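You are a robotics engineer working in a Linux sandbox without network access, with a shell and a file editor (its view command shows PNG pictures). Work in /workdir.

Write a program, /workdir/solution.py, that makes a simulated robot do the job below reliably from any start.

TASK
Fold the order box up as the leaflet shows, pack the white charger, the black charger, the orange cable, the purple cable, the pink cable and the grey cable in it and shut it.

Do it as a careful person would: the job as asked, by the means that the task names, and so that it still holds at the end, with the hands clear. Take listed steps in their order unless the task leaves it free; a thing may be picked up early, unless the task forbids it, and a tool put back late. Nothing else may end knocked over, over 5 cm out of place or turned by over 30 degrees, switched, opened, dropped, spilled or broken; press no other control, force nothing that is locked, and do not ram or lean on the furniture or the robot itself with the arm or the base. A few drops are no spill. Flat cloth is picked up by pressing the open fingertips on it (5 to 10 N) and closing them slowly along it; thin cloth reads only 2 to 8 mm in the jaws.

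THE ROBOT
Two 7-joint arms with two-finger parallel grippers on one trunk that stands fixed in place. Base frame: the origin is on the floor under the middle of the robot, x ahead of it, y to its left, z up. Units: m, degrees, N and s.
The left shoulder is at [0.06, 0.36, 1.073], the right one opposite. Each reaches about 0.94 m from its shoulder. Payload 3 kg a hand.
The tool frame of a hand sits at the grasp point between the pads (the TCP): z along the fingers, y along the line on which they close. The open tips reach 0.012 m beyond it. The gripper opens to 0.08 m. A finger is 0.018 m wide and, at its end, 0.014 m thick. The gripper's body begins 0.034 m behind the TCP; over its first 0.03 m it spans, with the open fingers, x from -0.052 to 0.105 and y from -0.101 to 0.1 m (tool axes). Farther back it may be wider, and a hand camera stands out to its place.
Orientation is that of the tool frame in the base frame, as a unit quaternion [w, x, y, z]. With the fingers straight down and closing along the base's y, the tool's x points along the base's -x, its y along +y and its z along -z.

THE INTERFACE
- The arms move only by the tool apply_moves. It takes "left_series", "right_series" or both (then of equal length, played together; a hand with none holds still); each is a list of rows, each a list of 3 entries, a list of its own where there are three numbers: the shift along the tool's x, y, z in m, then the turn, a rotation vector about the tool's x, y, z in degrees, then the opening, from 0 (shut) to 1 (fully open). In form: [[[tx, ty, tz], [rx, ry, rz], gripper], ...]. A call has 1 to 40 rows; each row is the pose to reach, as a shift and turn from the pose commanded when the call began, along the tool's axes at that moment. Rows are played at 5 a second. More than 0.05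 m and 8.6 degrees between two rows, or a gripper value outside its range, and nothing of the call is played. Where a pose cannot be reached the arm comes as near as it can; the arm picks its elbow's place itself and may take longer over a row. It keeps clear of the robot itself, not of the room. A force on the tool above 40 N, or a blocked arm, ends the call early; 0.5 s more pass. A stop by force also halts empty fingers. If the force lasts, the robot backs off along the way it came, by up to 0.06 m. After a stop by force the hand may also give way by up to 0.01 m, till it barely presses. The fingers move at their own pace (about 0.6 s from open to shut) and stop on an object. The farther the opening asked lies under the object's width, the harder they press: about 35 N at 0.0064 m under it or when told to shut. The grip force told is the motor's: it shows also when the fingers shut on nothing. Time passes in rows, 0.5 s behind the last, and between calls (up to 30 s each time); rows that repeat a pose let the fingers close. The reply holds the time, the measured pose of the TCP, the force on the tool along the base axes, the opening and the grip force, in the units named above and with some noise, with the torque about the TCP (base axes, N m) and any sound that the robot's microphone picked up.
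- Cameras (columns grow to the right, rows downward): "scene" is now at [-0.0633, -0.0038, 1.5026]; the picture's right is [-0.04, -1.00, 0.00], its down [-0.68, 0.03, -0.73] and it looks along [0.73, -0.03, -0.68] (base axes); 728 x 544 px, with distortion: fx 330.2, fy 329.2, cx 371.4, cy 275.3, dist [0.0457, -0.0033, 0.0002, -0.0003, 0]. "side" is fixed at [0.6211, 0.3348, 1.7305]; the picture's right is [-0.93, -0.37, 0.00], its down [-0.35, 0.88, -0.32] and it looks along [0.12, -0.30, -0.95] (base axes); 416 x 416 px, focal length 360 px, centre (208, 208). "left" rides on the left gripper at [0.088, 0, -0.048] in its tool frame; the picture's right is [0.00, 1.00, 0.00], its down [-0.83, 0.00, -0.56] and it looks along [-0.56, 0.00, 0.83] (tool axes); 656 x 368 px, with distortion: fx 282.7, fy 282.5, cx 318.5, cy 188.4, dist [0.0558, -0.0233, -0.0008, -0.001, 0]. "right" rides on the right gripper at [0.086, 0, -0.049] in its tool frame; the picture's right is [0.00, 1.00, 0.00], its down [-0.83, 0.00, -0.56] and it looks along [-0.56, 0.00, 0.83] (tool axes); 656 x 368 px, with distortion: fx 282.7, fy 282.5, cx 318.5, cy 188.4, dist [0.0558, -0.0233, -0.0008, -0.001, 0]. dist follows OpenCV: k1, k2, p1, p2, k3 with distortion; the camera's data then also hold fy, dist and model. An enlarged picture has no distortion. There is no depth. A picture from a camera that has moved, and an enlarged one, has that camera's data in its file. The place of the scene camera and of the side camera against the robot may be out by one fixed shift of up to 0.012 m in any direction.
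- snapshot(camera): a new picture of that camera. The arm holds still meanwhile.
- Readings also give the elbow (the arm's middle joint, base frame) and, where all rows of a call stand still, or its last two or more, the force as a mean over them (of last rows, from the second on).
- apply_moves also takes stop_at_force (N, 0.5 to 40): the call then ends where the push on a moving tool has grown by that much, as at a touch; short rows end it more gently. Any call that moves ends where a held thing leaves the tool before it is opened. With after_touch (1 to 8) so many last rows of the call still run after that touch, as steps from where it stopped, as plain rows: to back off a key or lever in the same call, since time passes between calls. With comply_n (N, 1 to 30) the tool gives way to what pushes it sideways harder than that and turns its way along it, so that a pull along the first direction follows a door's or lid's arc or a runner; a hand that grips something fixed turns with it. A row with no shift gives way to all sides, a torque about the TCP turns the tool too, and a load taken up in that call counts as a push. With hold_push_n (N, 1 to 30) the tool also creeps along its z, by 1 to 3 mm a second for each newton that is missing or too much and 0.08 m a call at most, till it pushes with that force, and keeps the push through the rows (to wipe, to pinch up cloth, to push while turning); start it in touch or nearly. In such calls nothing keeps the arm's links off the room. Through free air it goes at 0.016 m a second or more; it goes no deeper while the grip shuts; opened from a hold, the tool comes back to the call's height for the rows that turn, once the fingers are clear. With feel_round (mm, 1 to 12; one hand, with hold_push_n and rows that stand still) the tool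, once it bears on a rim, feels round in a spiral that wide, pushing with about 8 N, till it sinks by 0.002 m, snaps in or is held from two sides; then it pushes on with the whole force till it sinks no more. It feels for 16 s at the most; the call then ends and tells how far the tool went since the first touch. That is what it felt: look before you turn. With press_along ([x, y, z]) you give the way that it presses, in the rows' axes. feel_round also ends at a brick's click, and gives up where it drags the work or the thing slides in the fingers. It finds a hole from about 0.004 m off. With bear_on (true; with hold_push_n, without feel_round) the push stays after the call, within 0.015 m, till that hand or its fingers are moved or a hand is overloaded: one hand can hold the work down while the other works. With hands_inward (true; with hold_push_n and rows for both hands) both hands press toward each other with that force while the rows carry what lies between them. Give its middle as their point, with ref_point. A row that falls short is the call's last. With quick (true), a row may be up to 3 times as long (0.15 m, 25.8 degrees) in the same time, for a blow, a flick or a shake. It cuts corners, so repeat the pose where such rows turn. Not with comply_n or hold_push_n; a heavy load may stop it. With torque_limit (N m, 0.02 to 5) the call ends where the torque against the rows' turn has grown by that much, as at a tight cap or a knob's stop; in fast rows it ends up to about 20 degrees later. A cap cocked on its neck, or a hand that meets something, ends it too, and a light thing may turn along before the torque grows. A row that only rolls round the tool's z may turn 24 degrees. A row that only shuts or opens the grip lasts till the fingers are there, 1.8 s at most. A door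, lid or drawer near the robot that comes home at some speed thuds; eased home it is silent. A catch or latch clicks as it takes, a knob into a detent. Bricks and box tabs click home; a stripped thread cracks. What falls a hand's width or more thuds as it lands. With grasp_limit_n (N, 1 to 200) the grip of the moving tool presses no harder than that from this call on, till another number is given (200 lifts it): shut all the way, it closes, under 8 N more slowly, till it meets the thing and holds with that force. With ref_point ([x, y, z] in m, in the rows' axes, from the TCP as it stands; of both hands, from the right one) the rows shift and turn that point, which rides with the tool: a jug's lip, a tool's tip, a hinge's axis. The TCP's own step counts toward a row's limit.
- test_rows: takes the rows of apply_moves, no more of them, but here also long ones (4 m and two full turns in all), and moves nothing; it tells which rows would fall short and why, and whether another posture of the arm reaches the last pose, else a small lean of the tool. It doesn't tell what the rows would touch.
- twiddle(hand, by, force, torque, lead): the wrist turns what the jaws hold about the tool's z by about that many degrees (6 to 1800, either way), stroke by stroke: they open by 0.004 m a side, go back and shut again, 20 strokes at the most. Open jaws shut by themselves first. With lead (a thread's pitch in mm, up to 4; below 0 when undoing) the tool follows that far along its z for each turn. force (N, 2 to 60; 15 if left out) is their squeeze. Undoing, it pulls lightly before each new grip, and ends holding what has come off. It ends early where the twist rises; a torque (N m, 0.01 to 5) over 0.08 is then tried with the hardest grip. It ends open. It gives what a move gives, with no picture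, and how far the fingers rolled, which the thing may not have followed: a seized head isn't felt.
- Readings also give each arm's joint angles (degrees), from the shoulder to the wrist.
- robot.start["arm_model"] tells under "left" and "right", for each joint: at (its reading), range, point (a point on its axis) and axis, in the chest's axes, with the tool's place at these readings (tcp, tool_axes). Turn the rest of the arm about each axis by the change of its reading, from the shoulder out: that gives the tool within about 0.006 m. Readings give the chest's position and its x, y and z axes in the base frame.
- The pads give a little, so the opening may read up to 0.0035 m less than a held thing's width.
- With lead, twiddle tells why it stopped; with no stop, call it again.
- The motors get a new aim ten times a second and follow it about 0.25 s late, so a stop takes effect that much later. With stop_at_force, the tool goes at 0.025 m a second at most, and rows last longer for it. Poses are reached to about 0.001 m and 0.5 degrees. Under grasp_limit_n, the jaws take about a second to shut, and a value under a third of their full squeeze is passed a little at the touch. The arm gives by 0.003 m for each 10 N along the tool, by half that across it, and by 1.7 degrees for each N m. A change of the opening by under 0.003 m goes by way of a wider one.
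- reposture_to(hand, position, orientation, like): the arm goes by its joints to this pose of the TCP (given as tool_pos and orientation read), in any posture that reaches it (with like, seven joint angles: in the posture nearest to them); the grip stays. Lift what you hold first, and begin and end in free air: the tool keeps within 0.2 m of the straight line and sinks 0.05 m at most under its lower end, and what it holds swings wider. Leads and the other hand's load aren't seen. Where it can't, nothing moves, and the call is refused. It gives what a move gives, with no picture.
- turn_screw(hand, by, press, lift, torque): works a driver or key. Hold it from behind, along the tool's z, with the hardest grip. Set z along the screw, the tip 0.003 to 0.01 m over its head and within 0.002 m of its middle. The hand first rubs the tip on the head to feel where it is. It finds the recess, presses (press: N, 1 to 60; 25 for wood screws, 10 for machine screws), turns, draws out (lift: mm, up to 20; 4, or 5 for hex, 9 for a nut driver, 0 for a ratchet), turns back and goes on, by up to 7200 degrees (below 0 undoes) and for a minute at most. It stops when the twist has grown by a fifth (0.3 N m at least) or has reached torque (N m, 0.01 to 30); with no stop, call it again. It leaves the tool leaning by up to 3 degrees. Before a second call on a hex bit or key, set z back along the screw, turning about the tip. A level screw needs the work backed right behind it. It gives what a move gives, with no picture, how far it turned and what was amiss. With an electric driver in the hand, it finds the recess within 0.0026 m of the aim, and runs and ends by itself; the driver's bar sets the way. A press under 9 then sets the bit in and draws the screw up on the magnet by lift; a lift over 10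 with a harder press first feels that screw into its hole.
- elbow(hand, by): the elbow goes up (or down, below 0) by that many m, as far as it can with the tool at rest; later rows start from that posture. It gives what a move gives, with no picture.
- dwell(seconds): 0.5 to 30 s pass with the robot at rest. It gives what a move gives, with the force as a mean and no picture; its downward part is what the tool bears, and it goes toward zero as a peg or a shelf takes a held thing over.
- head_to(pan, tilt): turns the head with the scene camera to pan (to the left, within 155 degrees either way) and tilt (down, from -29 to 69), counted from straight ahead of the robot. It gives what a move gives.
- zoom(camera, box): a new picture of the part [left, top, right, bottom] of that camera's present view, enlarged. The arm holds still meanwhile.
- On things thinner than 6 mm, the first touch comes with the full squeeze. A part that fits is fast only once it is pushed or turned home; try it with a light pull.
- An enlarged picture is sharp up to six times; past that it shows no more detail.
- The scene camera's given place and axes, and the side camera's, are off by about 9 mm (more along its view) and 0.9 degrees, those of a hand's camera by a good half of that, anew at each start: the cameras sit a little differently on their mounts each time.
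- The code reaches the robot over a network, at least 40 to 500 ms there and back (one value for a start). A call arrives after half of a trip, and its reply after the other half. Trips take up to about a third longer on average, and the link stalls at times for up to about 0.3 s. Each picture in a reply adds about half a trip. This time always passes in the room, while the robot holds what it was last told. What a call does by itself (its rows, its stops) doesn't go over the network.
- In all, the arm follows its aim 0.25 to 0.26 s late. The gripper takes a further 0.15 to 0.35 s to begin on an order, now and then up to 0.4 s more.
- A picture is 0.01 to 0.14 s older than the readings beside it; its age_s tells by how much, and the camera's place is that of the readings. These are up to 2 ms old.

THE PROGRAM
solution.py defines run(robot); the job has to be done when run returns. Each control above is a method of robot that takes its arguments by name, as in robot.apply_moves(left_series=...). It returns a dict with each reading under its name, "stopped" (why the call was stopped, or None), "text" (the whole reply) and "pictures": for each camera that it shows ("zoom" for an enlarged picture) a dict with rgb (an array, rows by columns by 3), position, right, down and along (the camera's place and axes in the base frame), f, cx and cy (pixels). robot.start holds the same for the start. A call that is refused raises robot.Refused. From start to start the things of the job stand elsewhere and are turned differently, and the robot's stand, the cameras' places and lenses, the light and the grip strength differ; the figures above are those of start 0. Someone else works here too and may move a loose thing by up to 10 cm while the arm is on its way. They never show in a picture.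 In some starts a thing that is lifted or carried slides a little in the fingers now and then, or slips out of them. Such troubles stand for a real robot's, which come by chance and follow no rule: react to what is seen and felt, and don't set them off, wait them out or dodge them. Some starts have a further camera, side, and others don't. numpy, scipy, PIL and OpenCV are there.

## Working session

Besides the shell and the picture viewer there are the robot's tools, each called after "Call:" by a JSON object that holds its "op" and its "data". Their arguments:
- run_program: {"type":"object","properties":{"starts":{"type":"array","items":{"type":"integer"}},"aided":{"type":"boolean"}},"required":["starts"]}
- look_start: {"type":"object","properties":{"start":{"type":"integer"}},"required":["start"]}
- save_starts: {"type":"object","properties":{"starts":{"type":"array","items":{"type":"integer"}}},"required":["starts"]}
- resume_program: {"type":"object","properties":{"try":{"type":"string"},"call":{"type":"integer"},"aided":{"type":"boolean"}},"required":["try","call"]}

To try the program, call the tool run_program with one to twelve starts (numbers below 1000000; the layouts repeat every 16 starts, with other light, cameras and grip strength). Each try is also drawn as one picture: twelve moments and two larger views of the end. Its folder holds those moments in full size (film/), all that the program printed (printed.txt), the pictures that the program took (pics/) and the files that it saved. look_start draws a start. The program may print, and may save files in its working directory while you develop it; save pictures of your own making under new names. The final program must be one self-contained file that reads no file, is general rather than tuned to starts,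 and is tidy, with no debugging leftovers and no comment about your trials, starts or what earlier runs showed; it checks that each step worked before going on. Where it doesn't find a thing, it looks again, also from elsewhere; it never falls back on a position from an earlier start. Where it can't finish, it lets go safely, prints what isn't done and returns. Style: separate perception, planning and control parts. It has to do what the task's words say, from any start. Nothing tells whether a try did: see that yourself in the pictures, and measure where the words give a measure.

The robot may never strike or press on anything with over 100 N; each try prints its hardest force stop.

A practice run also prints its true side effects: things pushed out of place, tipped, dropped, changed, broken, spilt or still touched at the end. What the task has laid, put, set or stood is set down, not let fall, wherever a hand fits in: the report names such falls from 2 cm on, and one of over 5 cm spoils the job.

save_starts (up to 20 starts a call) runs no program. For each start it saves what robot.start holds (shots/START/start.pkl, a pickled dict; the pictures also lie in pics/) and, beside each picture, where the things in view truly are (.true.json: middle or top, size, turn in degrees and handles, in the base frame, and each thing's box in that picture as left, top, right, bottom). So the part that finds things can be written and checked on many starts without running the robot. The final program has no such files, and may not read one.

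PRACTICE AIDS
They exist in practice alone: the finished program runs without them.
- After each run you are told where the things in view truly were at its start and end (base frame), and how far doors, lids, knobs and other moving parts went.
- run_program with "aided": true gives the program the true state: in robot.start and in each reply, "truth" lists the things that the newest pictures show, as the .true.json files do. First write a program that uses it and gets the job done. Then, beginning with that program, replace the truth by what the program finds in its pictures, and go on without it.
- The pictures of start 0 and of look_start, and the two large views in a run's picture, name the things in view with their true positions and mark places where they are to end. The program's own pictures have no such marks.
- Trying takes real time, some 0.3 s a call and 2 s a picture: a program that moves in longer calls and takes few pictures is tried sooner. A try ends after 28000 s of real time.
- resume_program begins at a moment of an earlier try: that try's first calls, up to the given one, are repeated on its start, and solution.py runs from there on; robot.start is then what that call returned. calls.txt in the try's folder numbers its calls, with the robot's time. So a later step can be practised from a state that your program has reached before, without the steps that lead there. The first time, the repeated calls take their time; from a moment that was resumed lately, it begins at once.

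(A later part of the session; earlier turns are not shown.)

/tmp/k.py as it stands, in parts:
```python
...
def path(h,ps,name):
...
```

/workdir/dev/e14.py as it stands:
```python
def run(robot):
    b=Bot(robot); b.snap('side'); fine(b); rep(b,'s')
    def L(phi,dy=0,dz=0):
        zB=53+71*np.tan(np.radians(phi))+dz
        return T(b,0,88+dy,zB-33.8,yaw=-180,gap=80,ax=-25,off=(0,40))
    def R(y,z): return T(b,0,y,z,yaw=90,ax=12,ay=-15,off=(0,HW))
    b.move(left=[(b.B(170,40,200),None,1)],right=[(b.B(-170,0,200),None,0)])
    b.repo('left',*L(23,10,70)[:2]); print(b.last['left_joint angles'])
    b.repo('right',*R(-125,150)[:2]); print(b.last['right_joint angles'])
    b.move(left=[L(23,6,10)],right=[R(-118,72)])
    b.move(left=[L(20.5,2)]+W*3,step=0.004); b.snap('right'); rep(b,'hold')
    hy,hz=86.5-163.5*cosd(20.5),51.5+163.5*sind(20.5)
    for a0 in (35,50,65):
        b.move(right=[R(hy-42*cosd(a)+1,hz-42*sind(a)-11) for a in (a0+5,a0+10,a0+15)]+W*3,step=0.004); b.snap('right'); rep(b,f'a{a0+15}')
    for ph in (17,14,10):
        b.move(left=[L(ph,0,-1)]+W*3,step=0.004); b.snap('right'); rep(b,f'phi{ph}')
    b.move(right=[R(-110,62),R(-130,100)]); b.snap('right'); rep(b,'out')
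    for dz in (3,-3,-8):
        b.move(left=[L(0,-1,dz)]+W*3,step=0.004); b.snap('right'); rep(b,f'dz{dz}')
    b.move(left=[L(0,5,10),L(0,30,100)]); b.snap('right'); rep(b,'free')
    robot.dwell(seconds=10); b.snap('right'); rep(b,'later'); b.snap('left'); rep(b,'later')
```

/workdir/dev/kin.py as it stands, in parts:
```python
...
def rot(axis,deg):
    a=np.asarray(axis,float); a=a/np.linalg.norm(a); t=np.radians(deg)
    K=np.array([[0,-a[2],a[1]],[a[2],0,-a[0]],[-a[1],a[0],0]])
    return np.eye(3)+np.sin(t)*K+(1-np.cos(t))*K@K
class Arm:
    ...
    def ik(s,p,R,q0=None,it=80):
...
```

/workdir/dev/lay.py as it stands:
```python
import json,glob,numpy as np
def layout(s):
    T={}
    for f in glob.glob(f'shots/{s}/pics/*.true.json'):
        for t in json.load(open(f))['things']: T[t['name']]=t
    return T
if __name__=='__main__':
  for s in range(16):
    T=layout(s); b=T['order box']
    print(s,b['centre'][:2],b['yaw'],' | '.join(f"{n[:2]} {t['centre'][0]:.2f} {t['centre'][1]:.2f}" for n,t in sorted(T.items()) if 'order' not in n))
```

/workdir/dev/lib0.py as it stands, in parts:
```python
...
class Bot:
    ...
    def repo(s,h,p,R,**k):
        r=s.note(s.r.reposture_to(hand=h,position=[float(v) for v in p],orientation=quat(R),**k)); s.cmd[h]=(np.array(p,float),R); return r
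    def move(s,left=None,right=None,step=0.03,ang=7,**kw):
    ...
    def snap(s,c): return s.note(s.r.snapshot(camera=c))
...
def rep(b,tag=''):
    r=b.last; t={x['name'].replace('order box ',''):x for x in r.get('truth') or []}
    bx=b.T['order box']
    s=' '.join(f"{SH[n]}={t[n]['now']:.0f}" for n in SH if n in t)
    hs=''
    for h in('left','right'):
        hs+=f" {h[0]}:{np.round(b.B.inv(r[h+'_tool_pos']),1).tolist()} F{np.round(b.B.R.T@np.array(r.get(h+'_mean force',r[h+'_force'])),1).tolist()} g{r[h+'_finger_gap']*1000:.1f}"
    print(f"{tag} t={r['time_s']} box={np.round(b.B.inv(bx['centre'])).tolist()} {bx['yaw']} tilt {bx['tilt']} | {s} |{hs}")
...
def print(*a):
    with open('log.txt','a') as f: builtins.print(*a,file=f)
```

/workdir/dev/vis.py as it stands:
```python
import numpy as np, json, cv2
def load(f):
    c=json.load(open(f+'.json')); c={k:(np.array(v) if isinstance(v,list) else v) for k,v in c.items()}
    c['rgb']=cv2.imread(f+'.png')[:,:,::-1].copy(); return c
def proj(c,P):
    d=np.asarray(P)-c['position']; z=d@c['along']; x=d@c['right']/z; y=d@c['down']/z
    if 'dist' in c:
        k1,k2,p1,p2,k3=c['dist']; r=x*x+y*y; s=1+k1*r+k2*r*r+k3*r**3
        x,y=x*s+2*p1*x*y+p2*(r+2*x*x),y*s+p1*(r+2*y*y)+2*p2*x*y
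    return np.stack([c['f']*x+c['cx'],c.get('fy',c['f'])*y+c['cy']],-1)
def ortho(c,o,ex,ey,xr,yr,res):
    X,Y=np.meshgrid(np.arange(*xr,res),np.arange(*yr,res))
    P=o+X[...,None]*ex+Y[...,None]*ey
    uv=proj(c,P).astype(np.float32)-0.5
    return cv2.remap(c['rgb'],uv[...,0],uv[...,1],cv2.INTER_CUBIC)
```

View /workdir/start0/pics/000_scene.png

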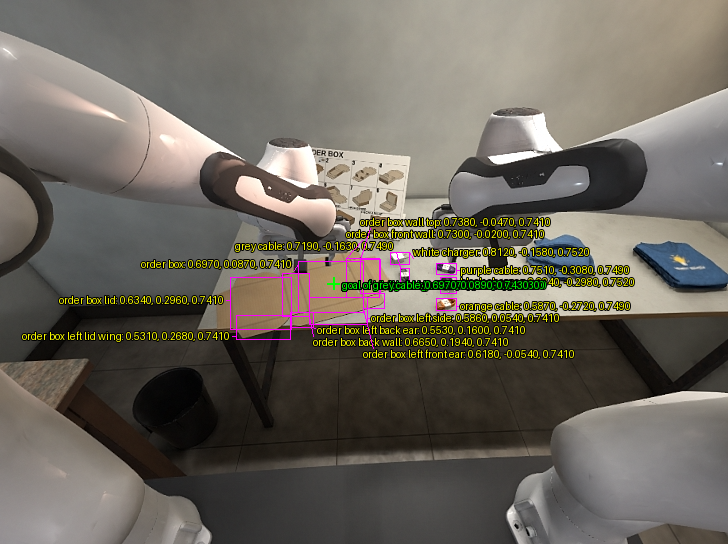

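```bash
cd /workdir; sed -i 's/def R(y,z): return T(b,0,y,z,yaw=90,ax=12,ay=-15,off=(0,HW))/def R(y,z): return T(b,-25,y,z,yaw=90,ax=8,ay=-28,off=(-TH,HW))/; s/R(-125,150)/R(-120,110)/' dev/e14.py; cat dev/lib0.py dev/lib1.py dev/e14.py > solution.py; grep -n "def R" solution.py
```

```text
240:    def R(y,z): return T(b,-25,y,z,yaw=90,ax=8,ay=-28,off=(-TH,HW))
```

Call:
{"op": "resume_program", "data": {"try": "039_start2", "call": 258, "aided": true}}

```text
start 2: the program ran to its end; ended at 570 s after 32 calls; force stops 0; side effects: none; picture: runs/041_start2/film.png
truly, at the start (base frame, m): order box middle [0.726, 0.013, 0.741], turned 8.0 degrees; white charger middle [0.91, -0.201, 0.752], turned -64.0 degrees; order box inside top [0.725, 0.014, 0.743], turned 8.0 degrees; black charger middle [0.62, -0.296, 0.752], turned -2.0 degrees; orange cable middle [0.661, -0.453, 0.749], turned -118.0 degrees; purple cable middle [0.867, -0.306, 0.749], turned -79.0 degrees; pink cable middle [0.776, -0.293, 0.749], turned 168.0 degrees; grey cable middle [0.639, -0.378, 0.749], turned 163.0 degrees; order box left back ear middle [0.595, 0.106, 0.741], turned to 0.0 degrees (shut 90.0, open 0.0); order box left side middle [0.61, -0.004, 0.741], turned to 0.0 degrees (shut 90.0, open 0.0); order box left lid wing middle [0.589, 0.217, 0.741], turned to 0.0 degrees (shut 90.0, open 0.0); order box left front ear middle [0.626, -0.115, 0.741], turned to -0.0 degrees (shut 90.0, open 0.0); order box back wall middle [0.71, 0.123, 0.741], turned to -0.0 degrees (shut 90.0, open 0.0); order box lid middle [0.695, 0.229, 0.741], turned to 0.0 degrees (shut 90.0, open 0.0); order box inner wall middle [0.75, -0.154, 0.741], turned to -0.0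 degrees (shut 90.0, open 0.0); order box front wall middle [0.742, -0.098, 0.741], turned to -0.0 degrees (shut 90.0, open 0.0)
truly, at the end (base frame, m): order box middle [0.712, 0.109, 0.741], turned 96.0 degrees; white charger middle [0.91, -0.201, 0.752], turned -64.0 degrees; orange cable middle [0.758, 0.059, 0.752], turned -176.0 degrees; order box left front ear middle [0.801, 0.055, 0.767], turned to 89.6 degrees (shut 90.0, open 0.0); order box left lid wing middle [0.718, 0.021, 0.779], turned to 87.6 degrees (shut 90.0, open 0.0); order box left side middle [0.721, 0.018, 0.767], turned to 89.0 degrees (shut 90.0, open 0.0); order box back wall middle [0.624, 0.101, 0.767], turned to 87.3 degrees (shut 90.0, open 0.0); order box lid middle [0.704, 0.108, 0.798], turned to 87.7 degrees (shut 90.0, open 0.0); order box wall top middle [0.795, 0.117, 0.792], turned to 87.3 degrees (shut 90.0, open 0.0); order box lid flap middle [0.801, 0.118, 0.793], turned to 43.9 degrees (shut 90.0, open 0.0); order box front wall middle [0.798, 0.118, 0.767], turned to 89.4 degrees (shut 90.0, open 0.0); order box right side middle [0.703, 0.201, 0.767], turned to 89.0 degrees (shut 90.0, open 0.0); box leaflet middle [0.982, 0.137, 0.873], turned -87.0 degrees
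truly, parts that move: order box left back ear turns from 90 (shut) to 0 (open) degrees: 0 at the start, 0 to 91.4 on the way, 91.2 at the end; order box left side turns from 90 (shut) to 0 (open) degrees: 0 at the start, 0 to 89 on the way, 89 at the end; order box left lid wing turns from 90 (shut) to 0 (open) degrees: 0 at the start, 0 to 87.6 on the way, 87.6 at the end; order box left front ear turns from 90 (shut) to 0 (open) degrees: -0 at the start, -0 to 89.6 on the way, 89.6 at the end; order box back wall turns from 90 (shut) to 0 (open) degrees: -0 at the start, -0 to 90.5 on the way, 87.3 at the end; order box lid turns from 90 (shut) to 0 (open) degrees: 0 at the start, 0 to 88 on the way, 87.7 at the end; order box inner wall turns from 90 (shut) to 0 (open) degrees: -0 at the start, -0 to 91.8 on the way, 91.8 at the end; order box front wall turns from 90 (shut) to 0 (open) degrees: -0 at the start, -0 to 89.4 on the way, 89.4 at the end
```

```bash
cd /workdir; dev/lg | cut -c1-330
```

```text
s t=526.1 box=[0,0,1] 71 | LS=89 RS=89 LBE=91 RBE=92 FW=89 WT=87 IW=92 BW=90 LID=67 LW=87 RW=87 FL=60 | l:[140.5,-30.9,76.6] F[-0,0.4,-1.4] g0 r:[-143.4,-31.2,76] F[0.1,-0.6,0.5] g0
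[17,23.8,8.1,124.5,-38.5,8.5,-48.8]
[-9.7,70,50.9,65.7,-25.5,48.2,-133]
hold t=538.5 box=[78,-23,1] 96 | LS=89 RS=89 LBE=91 RBE=92 FW=89 WT=87 IW=92 BW=90 LID=59 LW=87 RW=87 FL=60 | l:[0.5,58.4,73.6] F[-0.2,0.1,0.1] g80.1 r:[-17.4,-129.1,86.5] F[-0.3,-0,0.1] g0
a50 t=541.3 box=[78,-23,1] 96 | LS=89 LFE=90 RBE=92 WT=87 BW=90 LID=59 LW=87 FL=60 | l:[0.4,58.5,73.7] F[0.1,-0.2,0.1] g80.1 r:[-19.4,-104.1,81.8] F[0,0.4,0.1] g0
a65 t=543.2 box=[79,-22,1] 97 | LS=89 LFE=90 RBE=92 WT=87 BW=90 LID=59 LW=87 FL=60 | l:[0.4,58.5,73.7] F[-0.1,0.1,-0.4] g80.1 r:[-19.7,-94.7,76.1] F[-0.9,-1,1.8] g0
a80 t=545.1 box=[81,-13,1] 96 | LS=89 LFE=90 RBE=92 WT=87 BW=89 LID=61 LW=87 FL=60 | l:[0.4,58.5,73.7] F[0.2,-0.1,-0] g80.1 r:[-18.7,-83.5,71.5] F[0,-0.4,1.5] g0
phi17 t=546.8 box=[81,-13,1] 96 | LS=89 LFE=90 RBE=92 FW=89 WT=87 IW=92 BW=89 LID=61 LW=87 FL=60 | l:[-0.3,57.1,67.4] F[-0,-0.1,-0.3] g80.1 r:[-18.9,-83.5,71.3] F[-0.2,-0.2,0.9] g0
phi14 t=548.5 box=[81,-13,1] 96 | LS=89 LFE=90 RBE=92 FW=89 WT=87 IW=92 BW=89 LID=61 LW=87 FL=60 | l:[-1,56.9,64] F[0.2,0.1,1.6] g80.1 r:[-18.8,-83.5,71.3] F[0.2,-0.4,0.3] g0
phi10 t=550.2 box=[81,-14,1] 96 | LS=89 LFE=90 RBE=92 FW=89 WT=87 IW=92 BW=90 LID=62 LW=87 FL=60 | l:[-0.5,55,62.1] F[0.7,0.4,6.6] g80.1 r:[-18.8,-83.4,71.3] F[-0.2,-0.3,0.1] g0
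out t=551.7 box=[81,-14,1] 96 | LS=89 LFE=90 RBE=92 WT=87 IW=92 BW=90 LID=62 LW=87 RW=87 FL=60 | l:[-0.5,55,61.9] F[0.8,-0.1,5.2] g80.1 r:[-18.2,-140.2,115.7] F[-0,0.7,-0.5] g0
dz3 t=553.5 box=[81,-13,1] 96 | LS=89 LFE=90 RBE=92 WT=87 BW=89 LID=78 LW=87 FL=60 | l:[-0.1,53.5,54.1] F[1.8,-1,7.1] g80.1 r:[-18.4,-140.1,115.7] F[0.1,0.1,-0] g0
dz-3 t=555.2 box=[80,-13,1] 96 | LS=89 RS=89 LFE=90 RBE=92 WT=87 BW=88 LID=86 LW=88 RW=88 FL=54 | l:[-0,53.7,49.7] F[1.4,-1,9.2] g80.1 r:[-18.4,-140.1,115.7] F[0.1,-0,0.3] g0
dz-8 t=556.9 box=[80,-13,1] 96 | LS=89 RS=89 LFE=90 RBE=92 WT=87 IW=92 BW=88 LID=87 LW=88 RW=88 FL=41 | l:[0.1,52.9,47.8] F[2,-0.2,15.3] g80.1 r:[-18.4,-140,115.8] F[0,0,0.1] g0
free t=558.6 box=[80,-11,1] 96 | LS=89 LFE=90 RBE=92 FW=89 WT=87 IW=92 BW=88 LID=88 LW=88 RW=88 FL=41 | l:[-0.4,86.8,145.1] F[0.6,0.1,-0.4] g80.1 r:[-18.3,-140.4,115.4] F[0.5,-0.2,-0.2] g0
later t=558.6 box=[80,-11,1] 96 | LS=89 LFE=90 RBE=92 FW=89 WT=87 IW=92 BW=88 LID=88 LW=88 RW=88 FL=41 | l:[-0.4,86.8,145.1] F[0.6,0.1,-0.4] g80.1 r:[-18.3,-140.4,115.4] F[0.5,-0.2,-0.2] g0
later t=558.6 box=[80,-11,1] 96 | LS=89 LFE=90 RBE=92 FW=89 WT=87 IW=92 BW=88 LID=88 LW=88 RW=88 FL=41 | l:[-0.4,86.8,145.1] F[0.6,0.1,-0.4] g80.1 r:[-18.3,-140.4,115.4] F[0.5,-0.2,-0.2] g0
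290 569.5 s snapshot
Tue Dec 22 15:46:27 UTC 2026
```

View /workdir/runs/041_start2/film.png

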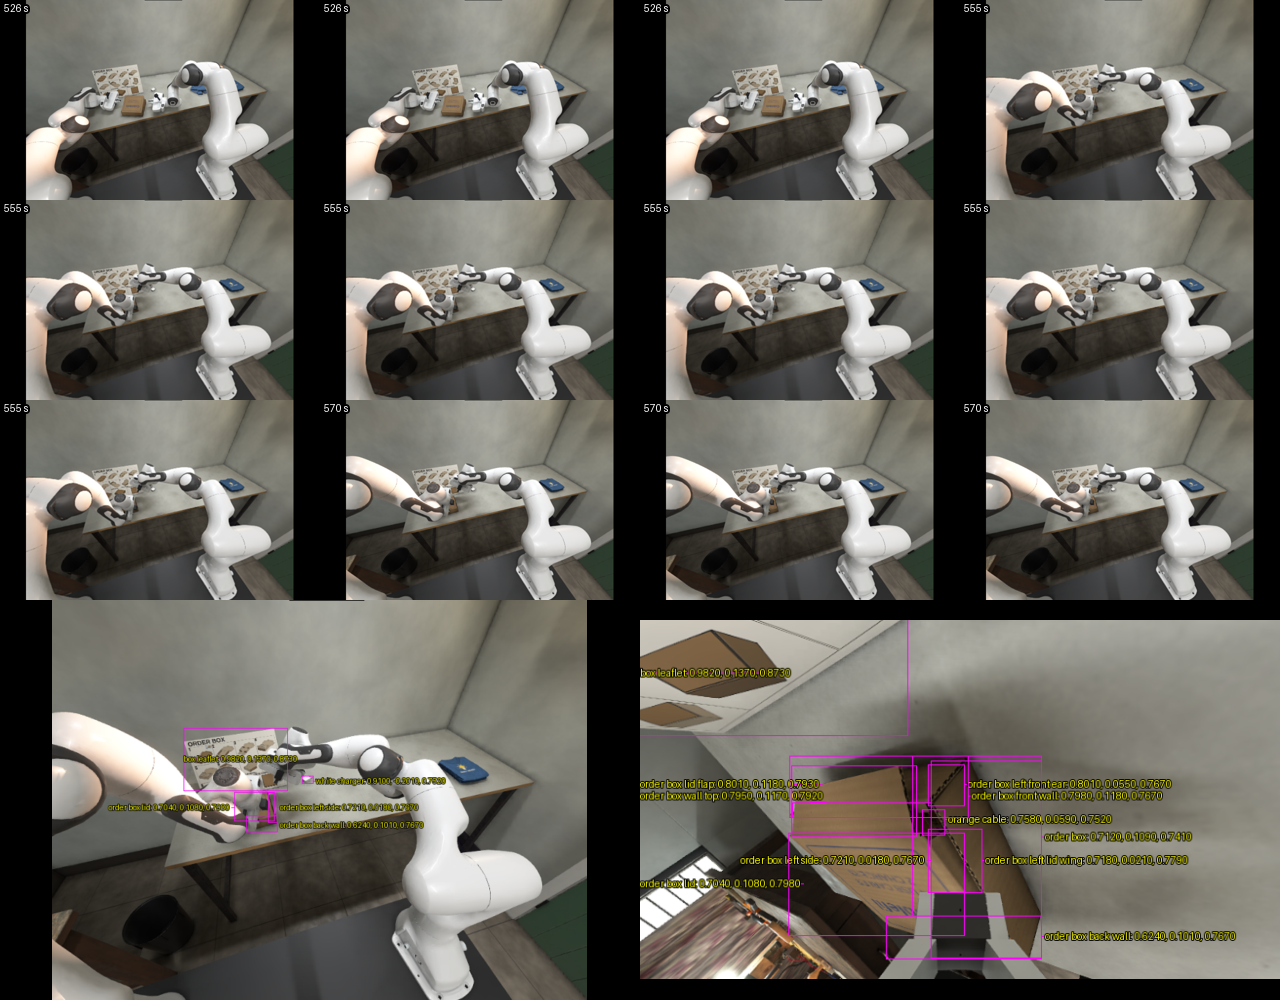

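```bash
cd /workdir; tail -34 runs/041_start2/calls.txt | head -12; ls runs/041_start2/film runs/041_start2/pics | tail -50
```

```text
257 525.9 s snapshot
258 526.1 s snapshot
259 526.2 s snapshot
260 528.2 s apply_moves
261 531.2 s reposture_to
262 535.3 s reposture_to
263 536.5 s apply_moves
264 538.5 s apply_moves
265 538.5 s snapshot
266 541.3 s apply_moves
267 541.4 s snapshot
268 543.2 s apply_moves
runs/041_start2/film:
00_526s.png
01_526s.png
02_526s.png
03_555s.png
04_555s.png
05_555s.png
06_555s.png
07_555s.png
08_555s.png
09_570s.png
10_570s.png
11_570s.png

runs/041_start2/pics:
311_left.json
311_left.png
312_side.json
312_side.png
318_right.json
318_right.png
320_right.json
320_right.png
322_right.json
322_right.png
324_right.json
324_right.png
326_right.json
326_right.png
328_right.json
328_right.png
330_right.json
330_right.png
332_right.json
332_right.png
334_right.json
334_right.png
337_right.json
337_right.png
339_right.json
339_right.png
341_right.json
341_right.png
343_right.json
343_right.png
344_left.json
344_left.png
```

```bash
cd /workdir; python - <<'E'
s=open('dev/e14.py').read()
s=s.replace("b.repo('left',*L(23,10,70)[:2])","b.repo('left',*L(23,10,170)[:2])")
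s=s.replace("b.repo('right',*R(-120,110)[:2])","b.repo('right',b.B(-180,-120,250),R(0,0)[1])")
s=s.replace("b.move(left=[L(23,6,10)],right=[R(-118,72)])","b.snap('side');rep(b,'repo');b.move(left=[L(23,6,80),L(23,6,10)],right=[R(-125,130),R(-118,72)])")
s=s.replace("170,40,200","170,40,250").replace("-170,0,200","-170,0,250")
open('dev/e14.py','w').write(s)
E
cat dev/lib0.py dev/lib1.py dev/e14.py > solution.py
```

```text
(no output)
```

Call:
{"op": "resume_program", "data": {"try": "039_start2", "call": 258, "aided": true}}

```text
start 2: the program ran to its end; ended at 573 s after 33 calls; force stops 0; side effects: none; picture: runs/042_start2/film.png
truly, at the start (base frame, m): order box middle [0.726, 0.013, 0.741], turned 8.0 degrees; white charger middle [0.91, -0.201, 0.752], turned -64.0 degrees; order box inside top [0.725, 0.014, 0.743], turned 8.0 degrees; black charger middle [0.62, -0.296, 0.752], turned -2.0 degrees; orange cable middle [0.661, -0.453, 0.749], turned -118.0 degrees; purple cable middle [0.867, -0.306, 0.749], turned -79.0 degrees; pink cable middle [0.776, -0.293, 0.749], turned 168.0 degrees; grey cable middle [0.639, -0.378, 0.749], turned 163.0 degrees; order box left back ear middle [0.595, 0.106, 0.741], turned to 0.0 degrees (shut 90.0, open 0.0); order box left side middle [0.61, -0.004, 0.741], turned to 0.0 degrees (shut 90.0, open 0.0); order box left lid wing middle [0.589, 0.217, 0.741], turned to 0.0 degrees (shut 90.0, open 0.0); order box left front ear middle [0.626, -0.115, 0.741], turned to -0.0 degrees (shut 90.0, open 0.0); order box back wall middle [0.71, 0.123, 0.741], turned to -0.0 degrees (shut 90.0, open 0.0); order box lid middle [0.695, 0.229, 0.741], turned to 0.0 degrees (shut 90.0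, open 0.0); order box inner wall middle [0.75, -0.154, 0.741], turned to -0.0 degrees (shut 90.0, open 0.0); order box front wall middle [0.742, -0.098, 0.741], turned to -0.0 degrees (shut 90.0, open 0.0)
truly, at the end (base frame, m): order box middle [0.676, 0.037, 0.741], turned 69.0 degrees; white charger middle [0.91, -0.201, 0.752], turned -64.0 degrees; order box wall top middle [0.754, 0.008, 0.792], turned to 87.3 degrees (shut 90.0, open 0.0); order box front wall middle [0.757, 0.007, 0.767], turned to 89.4 degrees (shut 90.0, open 0.0); order box inner wall middle [0.75, 0.009, 0.767], turned to 91.8 degrees (shut 90.0, open 0.0); order box lid flap middle [0.747, 0.01, 0.766], turned to 89.0 degrees (shut 90.0, open 0.0); order box back wall middle [0.595, 0.068, 0.767], turned to 90.3 degrees (shut 90.0, open 0.0); order box lid middle [0.671, 0.039, 0.789], turned to 91.3 degrees (shut 90.0, open 0.0); order box right front ear middle [0.776, 0.066, 0.767], turned to 89.6 degrees (shut 90.0, open 0.0); order box left lid wing middle [0.643, -0.044, 0.77], turned to 87.8 degrees (shut 90.0, open 0.0); order box right lid wing middle [0.705, 0.12, 0.77], turned to 87.8 degrees (shut 90.0, open 0.0); order box left side middle [0.643, -0.049, 0.767], turned to 89.4 degrees (shut 90.0, open 0.0); order box right side middle [0.708, 0.123, 0.767], turned to 89.4 degrees (shut 90.0, open 0.0); box leaflet middle [0.982, 0.137, 0.873], turned -87.0 degrees
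truly, parts that move: order box left back ear turns from 90 (shut) to 0 (open) degrees: 0 at the start, 0 to 91.9 on the way, 91.9 at the end; order box left side turns from 90 (shut) to 0 (open) degrees: 0 at the start, 0 to 89.4 on the way, 89.4 at the end; order box left lid wing turns from 90 (shut) to 0 (open) degrees: 0 at the start, 0 to 87.8 on the way, 87.8 at the end; order box left front ear turns from 90 (shut) to 0 (open) degrees: -0 at the start, -0 to -0 on the way, -0 at the end; order box back wall turns from 90 (shut) to 0 (open) degrees: -0 at the start, -0 to 90.6 on the way, 90.3 at the end; order box lid turns from 90 (shut) to 0 (open) degrees: 0 at the start, 0 to 91.3 on the way, 91.3 at the end; order box inner wall turns from 90 (shut) to 0 (open) degrees: -0 at the start, -0 to 91.8 on the way, 91.8 at the end; order box front wall turns from 90 (shut) to 0 (open) degrees: -0 at the start, -0 to 89.4 on the way, 89.4 at the end
```

```bash
cd /workdir; dev/lg | cut -c1-330
```

```text
s t=526.1 box=[0,0,1] 71 | LS=89 RS=89 LBE=91 RBE=92 FW=89 WT=87 IW=92 BW=90 LID=67 LW=87 RW=87 FL=60 | l:[140.5,-30.9,76.6] F[-0,0.4,-1.4] g0 r:[-143.4,-31.2,76] F[0.1,-0.6,0.5] g0
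[-14.8,15.8,42.8,124.5,-35.7,22.1,-54.3]
[-4.5,27.8,17.3,97.3,26.1,50.8,-164]
repo t=536.7 box=[0,0,1] 71 | LS=89 RS=89 LBE=91 RBE=92 FW=89 WT=87 IW=92 BW=90 LID=67 LW=87 RW=87 FL=60 | l:[0,67.2,247.1] F[0.2,-0.2,-0.5] g79.9 r:[-179.5,-120.6,249.8] F[-0.2,-0.1,0.2] g0
hold t=541.4 box=[0,0,1] 71 | LS=89 RS=89 LBE=91 RBE=92 FW=89 WT=87 IW=92 BW=90 LID=68 LW=87 RW=87 FL=60 | l:[-1.3,59.1,74.5] F[-0.2,-0.2,1.7] g79.9 r:[-17.8,-128.2,90.2] F[0,-0.2,0] g0
a50 t=544.3 box=[0,0,1] 70 | LBE=91 RBE=92 FW=89 WT=87 IW=92 BW=90 LID=68 LW=87 RW=87 FL=68 | l:[-1.1,59.4,74.5] F[-0.2,1,1.7] g79.5 r:[-18.3,-104.2,81.6] F[-0.3,-1.6,-0.6] g0
a65 t=546.2 box=[0,0,1] 70 | LBE=91 RBE=92 FW=89 WT=87 IW=92 BW=90 LID=68 LW=87 RW=87 FL=81 | l:[-1.3,60.1,74.5] F[0,2.7,2.2] g79.4 r:[-18.6,-95.9,75.9] F[-1,-3.8,0.4] g0
a80 t=548.1 box=[-0,3,1] 69 | LBE=91 RBE=92 FW=89 WT=87 IW=92 BW=89 LID=69 LW=87 RW=87 FL=88 | l:[-1.5,61.2,74.9] F[0.4,6.4,3.8] g79.5 r:[-20.6,-87.7,74.3] F[-0.8,-7.4,1.4] g0
phi17 t=549.8 box=[-1,2,1] 69 | LBE=92 RBE=92 FW=89 WT=87 IW=92 BW=90 LID=69 LW=87 RW=87 FL=98 | l:[-1.5,58.2,73.3] F[0.9,7.5,11.9] g80 r:[-19.4,-84.7,72.3] F[-1.3,-3.4,-0.6] g0
phi14 t=551.4 box=[-1,2,1] 69 | LBE=92 RBE=92 FW=89 WT=87 IW=92 BW=91 LID=70 LW=87 RW=87 FL=99 | l:[-1.4,57.7,71.8] F[0.6,8.5,17.7] g80 r:[-19.2,-84.8,72] F[-0.9,-3.6,-1.6] g0
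phi10 t=553.1 box=[-0,1,1] 69 | LS=89 RBE=92 FW=89 WT=87 IW=92 BW=90 LID=74 LW=87 RW=87 FL=100 | l:[-1.3,58,66.3] F[0.3,7.1,18.7] g80 r:[-19.5,-85.3,71.7] F[-0.7,-5.7,-2.7] g0
out t=554.6 box=[0,0,1] 69 | LS=89 RBE=92 FW=89 WT=87 IW=92 BW=90 LID=79 LW=88 RW=88 FL=97 | l:[-0.6,57,60.2] F[0.4,2.7,5.1] g80 r:[-19.9,-140.9,116.8] F[0.2,-0.2,0] g0
dz3 t=556.5 box=[0,-1,1] 69 | LS=89 RS=89 RBE=92 FW=89 WT=87 IW=92 BW=90 LID=85 LW=88 RW=88 FL=94 | l:[-0.1,56.5,52] F[0.1,1.8,5.6] g80 r:[-19.3,-140.9,116.6] F[0.1,0.1,-0.1] g0
dz-3 t=558.2 box=[0,-1,1] 69 | LS=89 RS=89 RBE=92 FW=89 WT=87 IW=92 BW=90 LID=89 LW=88 RW=88 FL=91 | l:[-0.1,56.4,46.9] F[-0.3,2.1,6.6] g80 r:[-19.3,-140.9,116.6] F[-0.1,-0.4,-0] g0
dz-8 t=559.9 box=[0,-1,1] 69 | LS=89 RS=89 RBE=92 FW=89 WT=87 IW=92 BW=91 LID=91 LW=88 RW=88 FL=89 | l:[-0,56.2,44.5] F[0.6,3.2,10.4] g80 r:[-19.2,-140.7,116.6] F[-0.2,-0.1,0.1] g0
free t=561.7 box=[0,-1,1] 69 | LS=89 RS=89 RBE=92 FW=89 WT=87 IW=92 BW=90 LID=91 LW=88 RW=88 FL=89 | l:[0.8,88.5,146.1] F[-0.6,0.2,-0.1] g79.7 r:[-19.2,-141.3,116.7] F[0.7,-0.3,-0.8] g0
later t=561.7 box=[0,-1,1] 69 | LS=89 RS=89 RBE=92 FW=89 WT=87 IW=92 BW=90 LID=91 LW=88 RW=88 FL=89 | l:[0.8,88.5,146.1] F[-0.6,0.2,-0.1] g79.7 r:[-19.2,-141.3,116.7] F[0.7,-0.3,-0.8] g0
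later t=561.7 box=[0,-1,1] 69 | LS=89 RS=89 RBE=92 FW=89 WT=87 IW=92 BW=90 LID=91 LW=88 RW=88 FL=89 | l:[0.8,88.5,146.1] F[-0.6,0.2,-0.1] g79.7 r:[-19.2,-141.3,116.7] F[0.7,-0.3,-0.8] g0
291 572.6 s snapshot
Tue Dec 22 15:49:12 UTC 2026
```

```bash
cd /workdir; cat > dev/t.py <<'E'
import sys; sys.path.insert(0,'dev')
from lay import *
for s in range(16):
    T=layout(s); b=T['order box']; c=np.array(b['centre'][:2]); a=np.radians(b['yaw']); R=np.array([[np.cos(a),-np.sin(a)],[np.sin(a),np.cos(a)]])
    out=[]
    for n,t in sorted(T.items()):
        if 'order' in n: continue
        p=np.array(t['centre'][:2]); d=p-[0.06,-0.36]; dl=p-[0.06,0.36]
        rel=(t['yaw']-np.degrees(np.arctan2(d[1],d[0]))+90)%180-90
        out.append(f"{n[:3]} {p[0]:.2f},{p[1]:.2f}"+(f" R{np.linalg.norm(d):.3f}/L{np.linalg.norm(dl):.2f}/{rel:.0f}" if np.linalg.norm(d)>0.785 and 'leaf' not in n else '')+(f" y{t['yaw']}" if 'leaf' in n else ''))
    print(s,c,b['yaw'],'|'.join(out))
E
python dev/t.py; ls shots/0 shots/0/pics shots/1/pics pics; for s in $(seq 0 15); do ls shots/$s/pics | grep -c side.png; done | tr '\n' ' '
```

```text
0 [0.697 0.087] 17.0 bla 0.66,-0.30|gre 0.72,-0.16|ora 0.59,-0.27|pin 0.88,-0.32 R0.824/L1.07/-60|pur 0.75,-0.31|whi 0.81,-0.16
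1 [0.669 0.149] 2.0 bla 0.73,-0.14|gre 0.83,-0.07 R0.826/L0.88/-6|ora 0.65,-0.13|pin 0.87,-0.15 R0.835/L0.96/25|pur 0.73,-0.28|whi 0.87,0.11 R0.936/L0.85/-46
2 [0.726 0.013] 8.0 bla 0.62,-0.30|gre 0.64,-0.38|ora 0.66,-0.45|pin 0.78,-0.29|pur 0.87,-0.31 R0.809/L1.05/-83|whi 0.91,-0.20 R0.865/L1.02/-75
3 [0.667 0.199] 15.0 bla 0.73,-0.16|gre 0.86,-0.15 R0.823/L0.95/-75|ora 0.57,-0.07|pin 0.87,-0.06 R0.867/L0.92/37|pur 0.64,-0.22|whi 0.65,-0.10
4 [0.72  0.254] 3.0 bla 0.62,-0.25|gre 0.60,-0.06|ora 0.77,0.00 R0.793/L0.79/-11|pin 0.71,-0.27|pur 0.83,-0.16 R0.795/L0.93/29|whi 0.64,-0.14
5 [0.711 0.138] 10.0 bla 0.89,-0.17 R0.850/L0.98/-60|gre 0.59,-0.16|ora 0.66,-0.18|pin 0.64,-0.07|pur 0.72,-0.30|whi 0.79,-0.13
6 [0.689 0.225] 32.0 bla 0.61,-0.21|gre 0.90,-0.15 R0.864/L0.98/77|ora 0.59,-0.02|pin 0.70,-0.02|pur 0.73,-0.21|whi 0.77,-0.10
7 [0.724 0.103] -4.0 bla 0.60,-0.13|gre 0.64,-0.23|ora 0.76,-0.25|pin 0.70,-0.16|pur 0.90,-0.28 R0.846/L1.06/-71|whi 0.82,-0.17
8 [0.739 0.256] 6.0 bla 0.85,-0.12 R0.827/L0.93/11|gre 0.74,-0.24|ora 0.59,0.05|pin 0.65,-0.04|pur 0.63,-0.18|whi 0.84,-0.03 R0.852/L0.88/1
9 [0.695 0.227] -22.0 bla 0.61,-0.19|gre 0.56,0.00|ora 0.85,0.00 R0.870/L0.87/60|pin 0.84,-0.23 R0.792/L0.98/15|pur 0.65,-0.05|whi 0.82,-0.10 R0.799/L0.89/-75
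10 [ 0.681 -0.045] 0.0 bla 0.86,-0.13 R0.836/L0.94/29|gre 0.67,-0.45|ora 0.60,-0.29|pin 0.87,-0.24 R0.815/L1.00/23|pur 0.84,-0.32|whi 0.69,-0.30
11 [0.707 0.194] 10.0 bla 0.75,-0.24|gre 0.81,-0.14|ora 0.66,-0.27|pin 0.74,-0.05|pur 0.66,-0.13|whi 0.83,-0.05 R0.829/L0.87/56
12 [0.716 0.138] -11.0 bla 0.64,-0.26|gre 0.65,-0.17|ora 0.72,-0.34|pin 0.85,-0.09 R0.834/L0.91/1|pur 0.92,-0.19 R0.879/L1.02/77|whi 0.74,-0.12
13 [0.679 0.165] 25.0 bla 0.88,-0.10 R0.862/L0.94/24|gre 0.80,-0.27|ora 0.66,-0.09|pin 0.59,-0.21|pur 0.67,-0.20|whi 0.82,-0.02 R0.836/L0.86/-49
14 [0.689 0.154] 26.0 bla 0.65,-0.15|gre 0.88,-0.03 R0.879/L0.90/-88|ora 0.80,-0.10|pin 0.83,-0.25|pur 0.71,-0.23|whi 0.90,-0.15 R0.868/L0.98/-62
15 [0.673 0.236] -3.0 bla 0.71,-0.20|gre 0.74,-0.05|ora 0.62,-0.12|pin 0.86,-0.05 R0.858/L0.90/51|pur 0.58,-0.02|whi 0.66,-0.04
pics:
a.png
b.png
sides.png

shots/0:
pics
start.pkl

shots/0/pics:
000_left.json
000_left.png
000_left.true.json
000_right.json
000_right.png
000_right.true.json
000_scene.json
000_scene.png
000_scene.true.json
000_side.json
000_side.png
000_side.true.json

shots/1/pics:
000_left.json
000_left.png
000_left.true.json
000_right.json
000_right.png
000_right.true.json
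000_scene.json
000_scene.png
000_scene.true.json
000_side.json
000_side.png
000_side.true.json
1 1 1 1 1 1 1 1 1 1 1 1 1 1 1 1 
```

```bash
cd /workdir; cat > dev/t2.py <<'E'
import sys; sys.path.insert(0,'dev')
from vis import *
import glob
ims=[]
for s in range(16):
    f=glob.glob(f'shots/{s}/pics/*scene.png')[0][:-4]
    c=load(f)
    im=ortho(c,np.array([1.1,0.7,0.74]),np.array([0,-1.,0]),np.array([-1.,0,0]),(0,1.4),(0,0.7),0.003)
    im=np.ascontiguousarray(im); cv2.putText(im,str(s),(5,20),0,0.7,(255,255,0),2); ims.append(im)
M=np.vstack([np.hstack(ims[i:i+4]) for i in range(0,16,4)])
cv2.imwrite('/tmp/o.png',M[:,:,::-1])
E
python dev/t2.py
```

```text
(no output)
```

View /tmp/o.png

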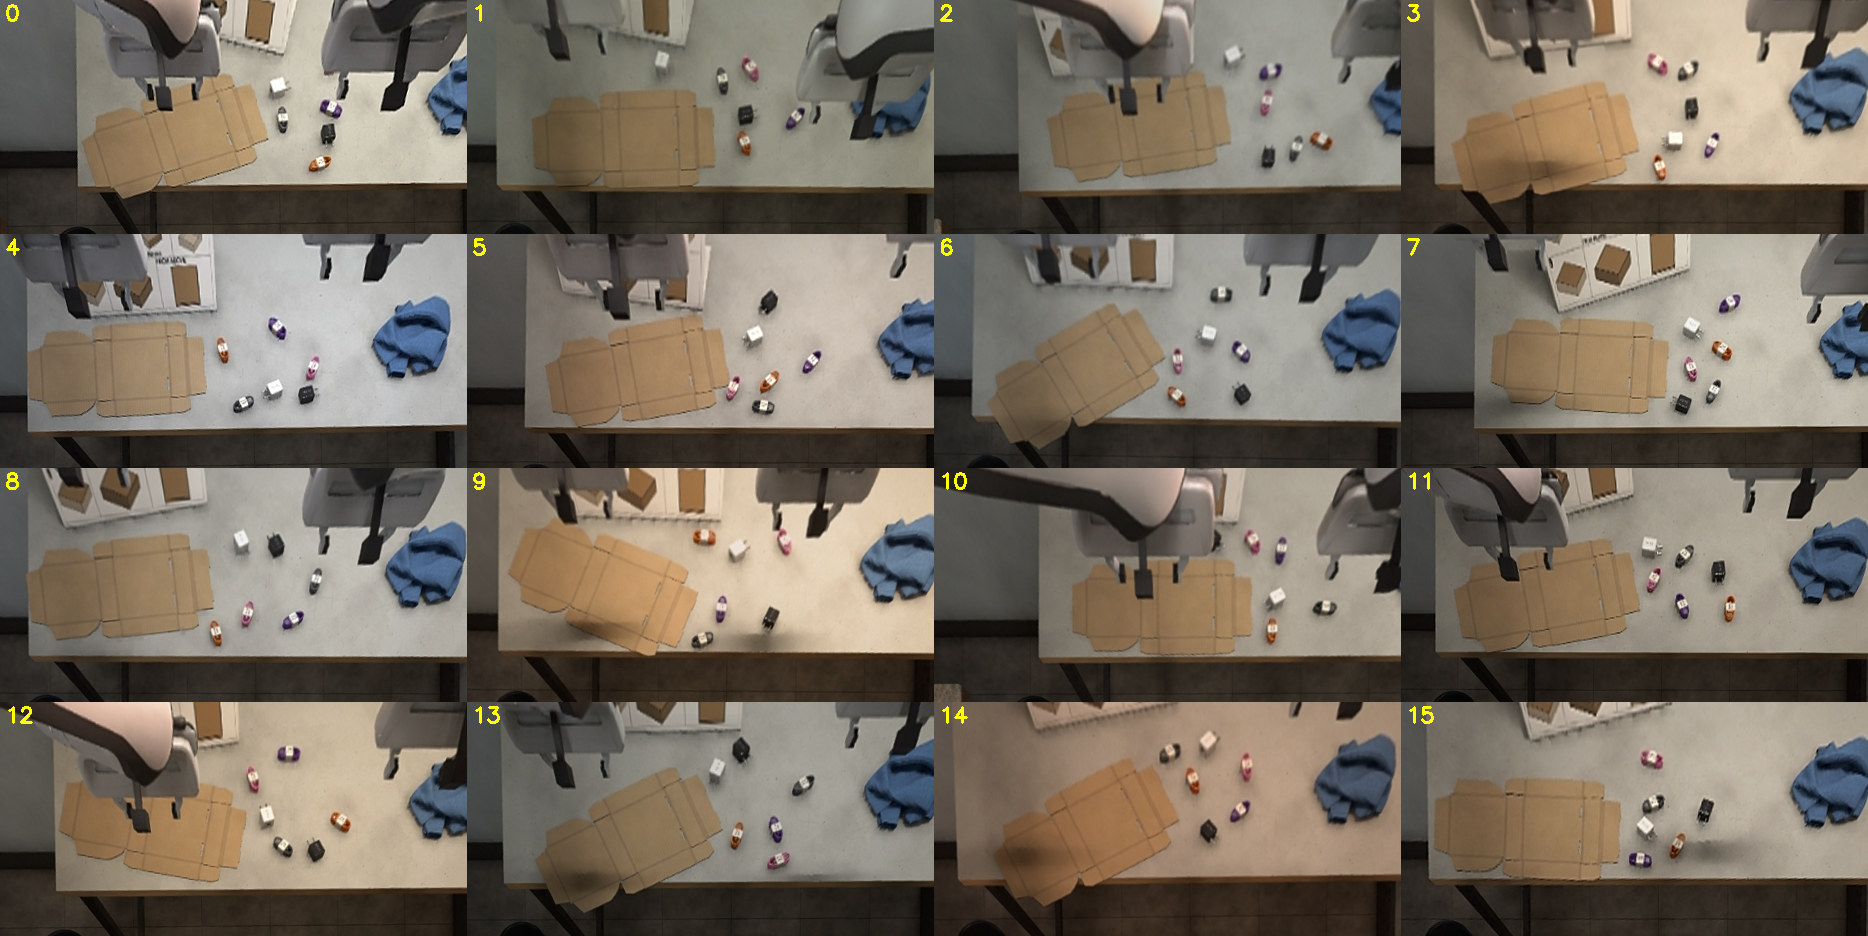

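```bash
cd /workdir; cat > dev/t.py <<'E'
import sys; sys.path.insert(0,'dev')
from kin import *
import json
np.set_printoptions(precision=3,suppress=True,linewidth=200)
d=pickle.load(open('shots/0/start.pkl','rb'))
print(d['arm_model']['right'])
print(d.keys())
R0=np.diag([-1.,1,-1])
a=Arm(d,'right')
for tilt in (0,10,20,30,40,50,60):
    R=rot([0,1,0],-tilt)@rot([0,0,1],180)@R0
    q=None;best=0
    for x in np.arange(0.6,1.0,0.002):
        tip=np.array([x*np.cos(0.3)+0.06,-0.36+x*np.sin(0.3),0.745])
        q1,e=a.ik(tip-rot([0,0,1],17)@R[:,2]*0.012,rot([0,0,1],17)@R,q if q is not None else [0,30,0,100,0,60,-160])
        if e<1e-3: best=x;q=q1
    print(tilt,round(best,3),q)
for s in range(16):
    d=pickle.load(open(f'shots/{s}/start.pkl','rb'))
    from lay import layout
    T=layout(s)
    print(s,d['chest position'],d['left_tool_pos'],d['right_tool_pos'],d['head pan, tilt'],[ (k,v['centre'],v['yaw'],v.get('size')) for k,v in T.items() if 'leaf' in k])
E
python dev/t.py
```

```text
{'at': [9.1, -24.03, 5.96, 145.96, 2.86, 57.98, 13.03], 'range': [[-164.0, 164.0], [-99.0, 99.0], [-164.0, 164.0], [6.0, 174.0], [-164.0, 164.0], [-33.0, 179.0], [-209.0, 119.0]], 'point': [[0.06, -0.36, 0.0], [0.06, -0.36, 0.0], [-0.067, -0.3803, 0.2886], [0.0056, -0.36, 0.322], [0.3645, -0.2728, 0.1883], [0.3645, -0.2728, 0.1883], [0.4502, -0.2529, 0.0813]], 'axis': [[0.0, 0.0, 1.0], [-0.1581, 0.9874, 0.0], [-0.402, -0.0644, 0.9134], [-0.2509, 0.9671, -0.0423], [0.8261, 0.1911, -0.5301], [-0.2254, 0.9743, 0.0001], [0.0, 0.0001, -1.0]], 'slides': [False, False, False, False, False, False, False], 'tcp': [0.4502, -0.2529, -0.0187], 'tool_axes': [[-1.0, 0.0001, 0.0], [0.0001, 1.0, 0.0001], [0.0, 0.0001, -1.0]]}
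dict_keys(['stopped', 'text', 'time_s', 'left_tool_pos', 'left_orientation', 'left_force', 'left_ft_torque', 'left_finger_gap', 'left_grip_force', 'left_joint angles', 'left_elbow', 'right_tool_pos', 'right_orientation', 'right_force', 'right_ft_torque', 'right_finger_gap', 'right_grip_force', 'right_joint angles', 'right_elbow', 'chest position', 'chest axes', 'head pan, tilt', 'pictures', 'arm_model'])
0 0.8 [  16.354   84.098    2.982   26.753   -3.181   69.107 -179.212]
10 0.832 [  14.844   82.808    6.939   32.078   -7.983   55.35  -177.912]
20 0.86 [  14.796   84.617    6.838   32.44    -8.588   43.183 -177.525]
30 0.882 [  16.17    90.075    3.405   26.737   -4.628   33.222 -178.56 ]
40 0.894 [  16.284   90.962    2.408   30.336   -4.241   18.73  -178.118]
50 0.898 [  17.248   96.063   -0.289   26.761   -0.24     7.178 -179.371]
60 0.89 [  16.616   98.562   -1.361   28.434   -6.767   -7.055 -172.217]
0 [0.0001, 0.0, 1.0729] [0.5317, 0.1109, 0.9827] [0.4503, -0.2529, 1.0542] [-2.2, 43.2] []
1 [-0.0001, 0.0002, 1.0731] [0.5729, 0.2269, 1.0257] [0.4483, -0.263, 1.0239] [2.2, 43.6] []
2 [-0.0001, 0.0001, 1.073] [0.4827, 0.0498, 1.032] [0.5518, -0.4063, 0.9994] [-15.6, 43.4] []
3 [0.0, -0.0, 1.073] [0.608, 0.1847, 0.9731] [0.5536, -0.2771, 1.0235] [6.9, 46.3] []
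4 [-0.0, 0.0001, 1.0729] [0.5249, 0.2137, 1.0504] [0.5489, -0.2338, 1.0718] [-4.7, 46.7] []
5 [0.0001, 0.0001, 1.073] [0.5073, 0.134, 1.063] [0.5552, -0.3639, 1.0699] [-1.3, 42.4] []
6 [0.0001, -0.0, 1.0728] [0.5538, 0.1924, 1.0518] [0.5325, -0.2128, 1.0482] [3.7, 43.1] []
7 [0.0001, 0.0, 1.073] [0.6403, 0.2383, 1.0234] [0.5014, -0.366, 1.0479] [0.6, 44.4] []
8 [-0.0001, -0.0, 1.0728] [0.5733, 0.2338, 1.0703] [0.5153, -0.209, 1.0255] [7.0, 45.7] []
9 [0.0001, -0.0001, 1.0729] [0.6249, 0.242, 0.9772] [0.5996, -0.1867, 0.98] [6.6, 45.1] []
10 [-0.0002, -0.0001, 1.0729] [0.4092, 0.0334, 1.0772] [0.4603, -0.346, 1.0342] [-10.1, 43.5] []
11 [-0.0, -0.0, 1.0731] [0.5315, 0.228, 0.9798] [0.5469, -0.2414, 1.0571] [0.1, 43.5] []
12 [-0.0, -0.0002, 1.0729] [0.5013, 0.141, 0.9866] [0.4701, -0.3308, 1.0778] [-2.6, 42.4] []
13 [0.0001, 0.0001, 1.073] [0.5775, 0.2561, 0.9746] [0.5767, -0.3072, 1.0181] [-1.4, 44.0] []
14 [-0.0001, -0.0001, 1.073] [0.6346, 0.2737, 1.0429] [0.5659, -0.2889, 1.0574] [-4.8, 46.3] []
15 [-0.0001, -0.0, 1.0731] [0.5663, 0.2788, 1.0813] [0.6495, -0.2326, 1.0514] [6.6, 44.9] []
```

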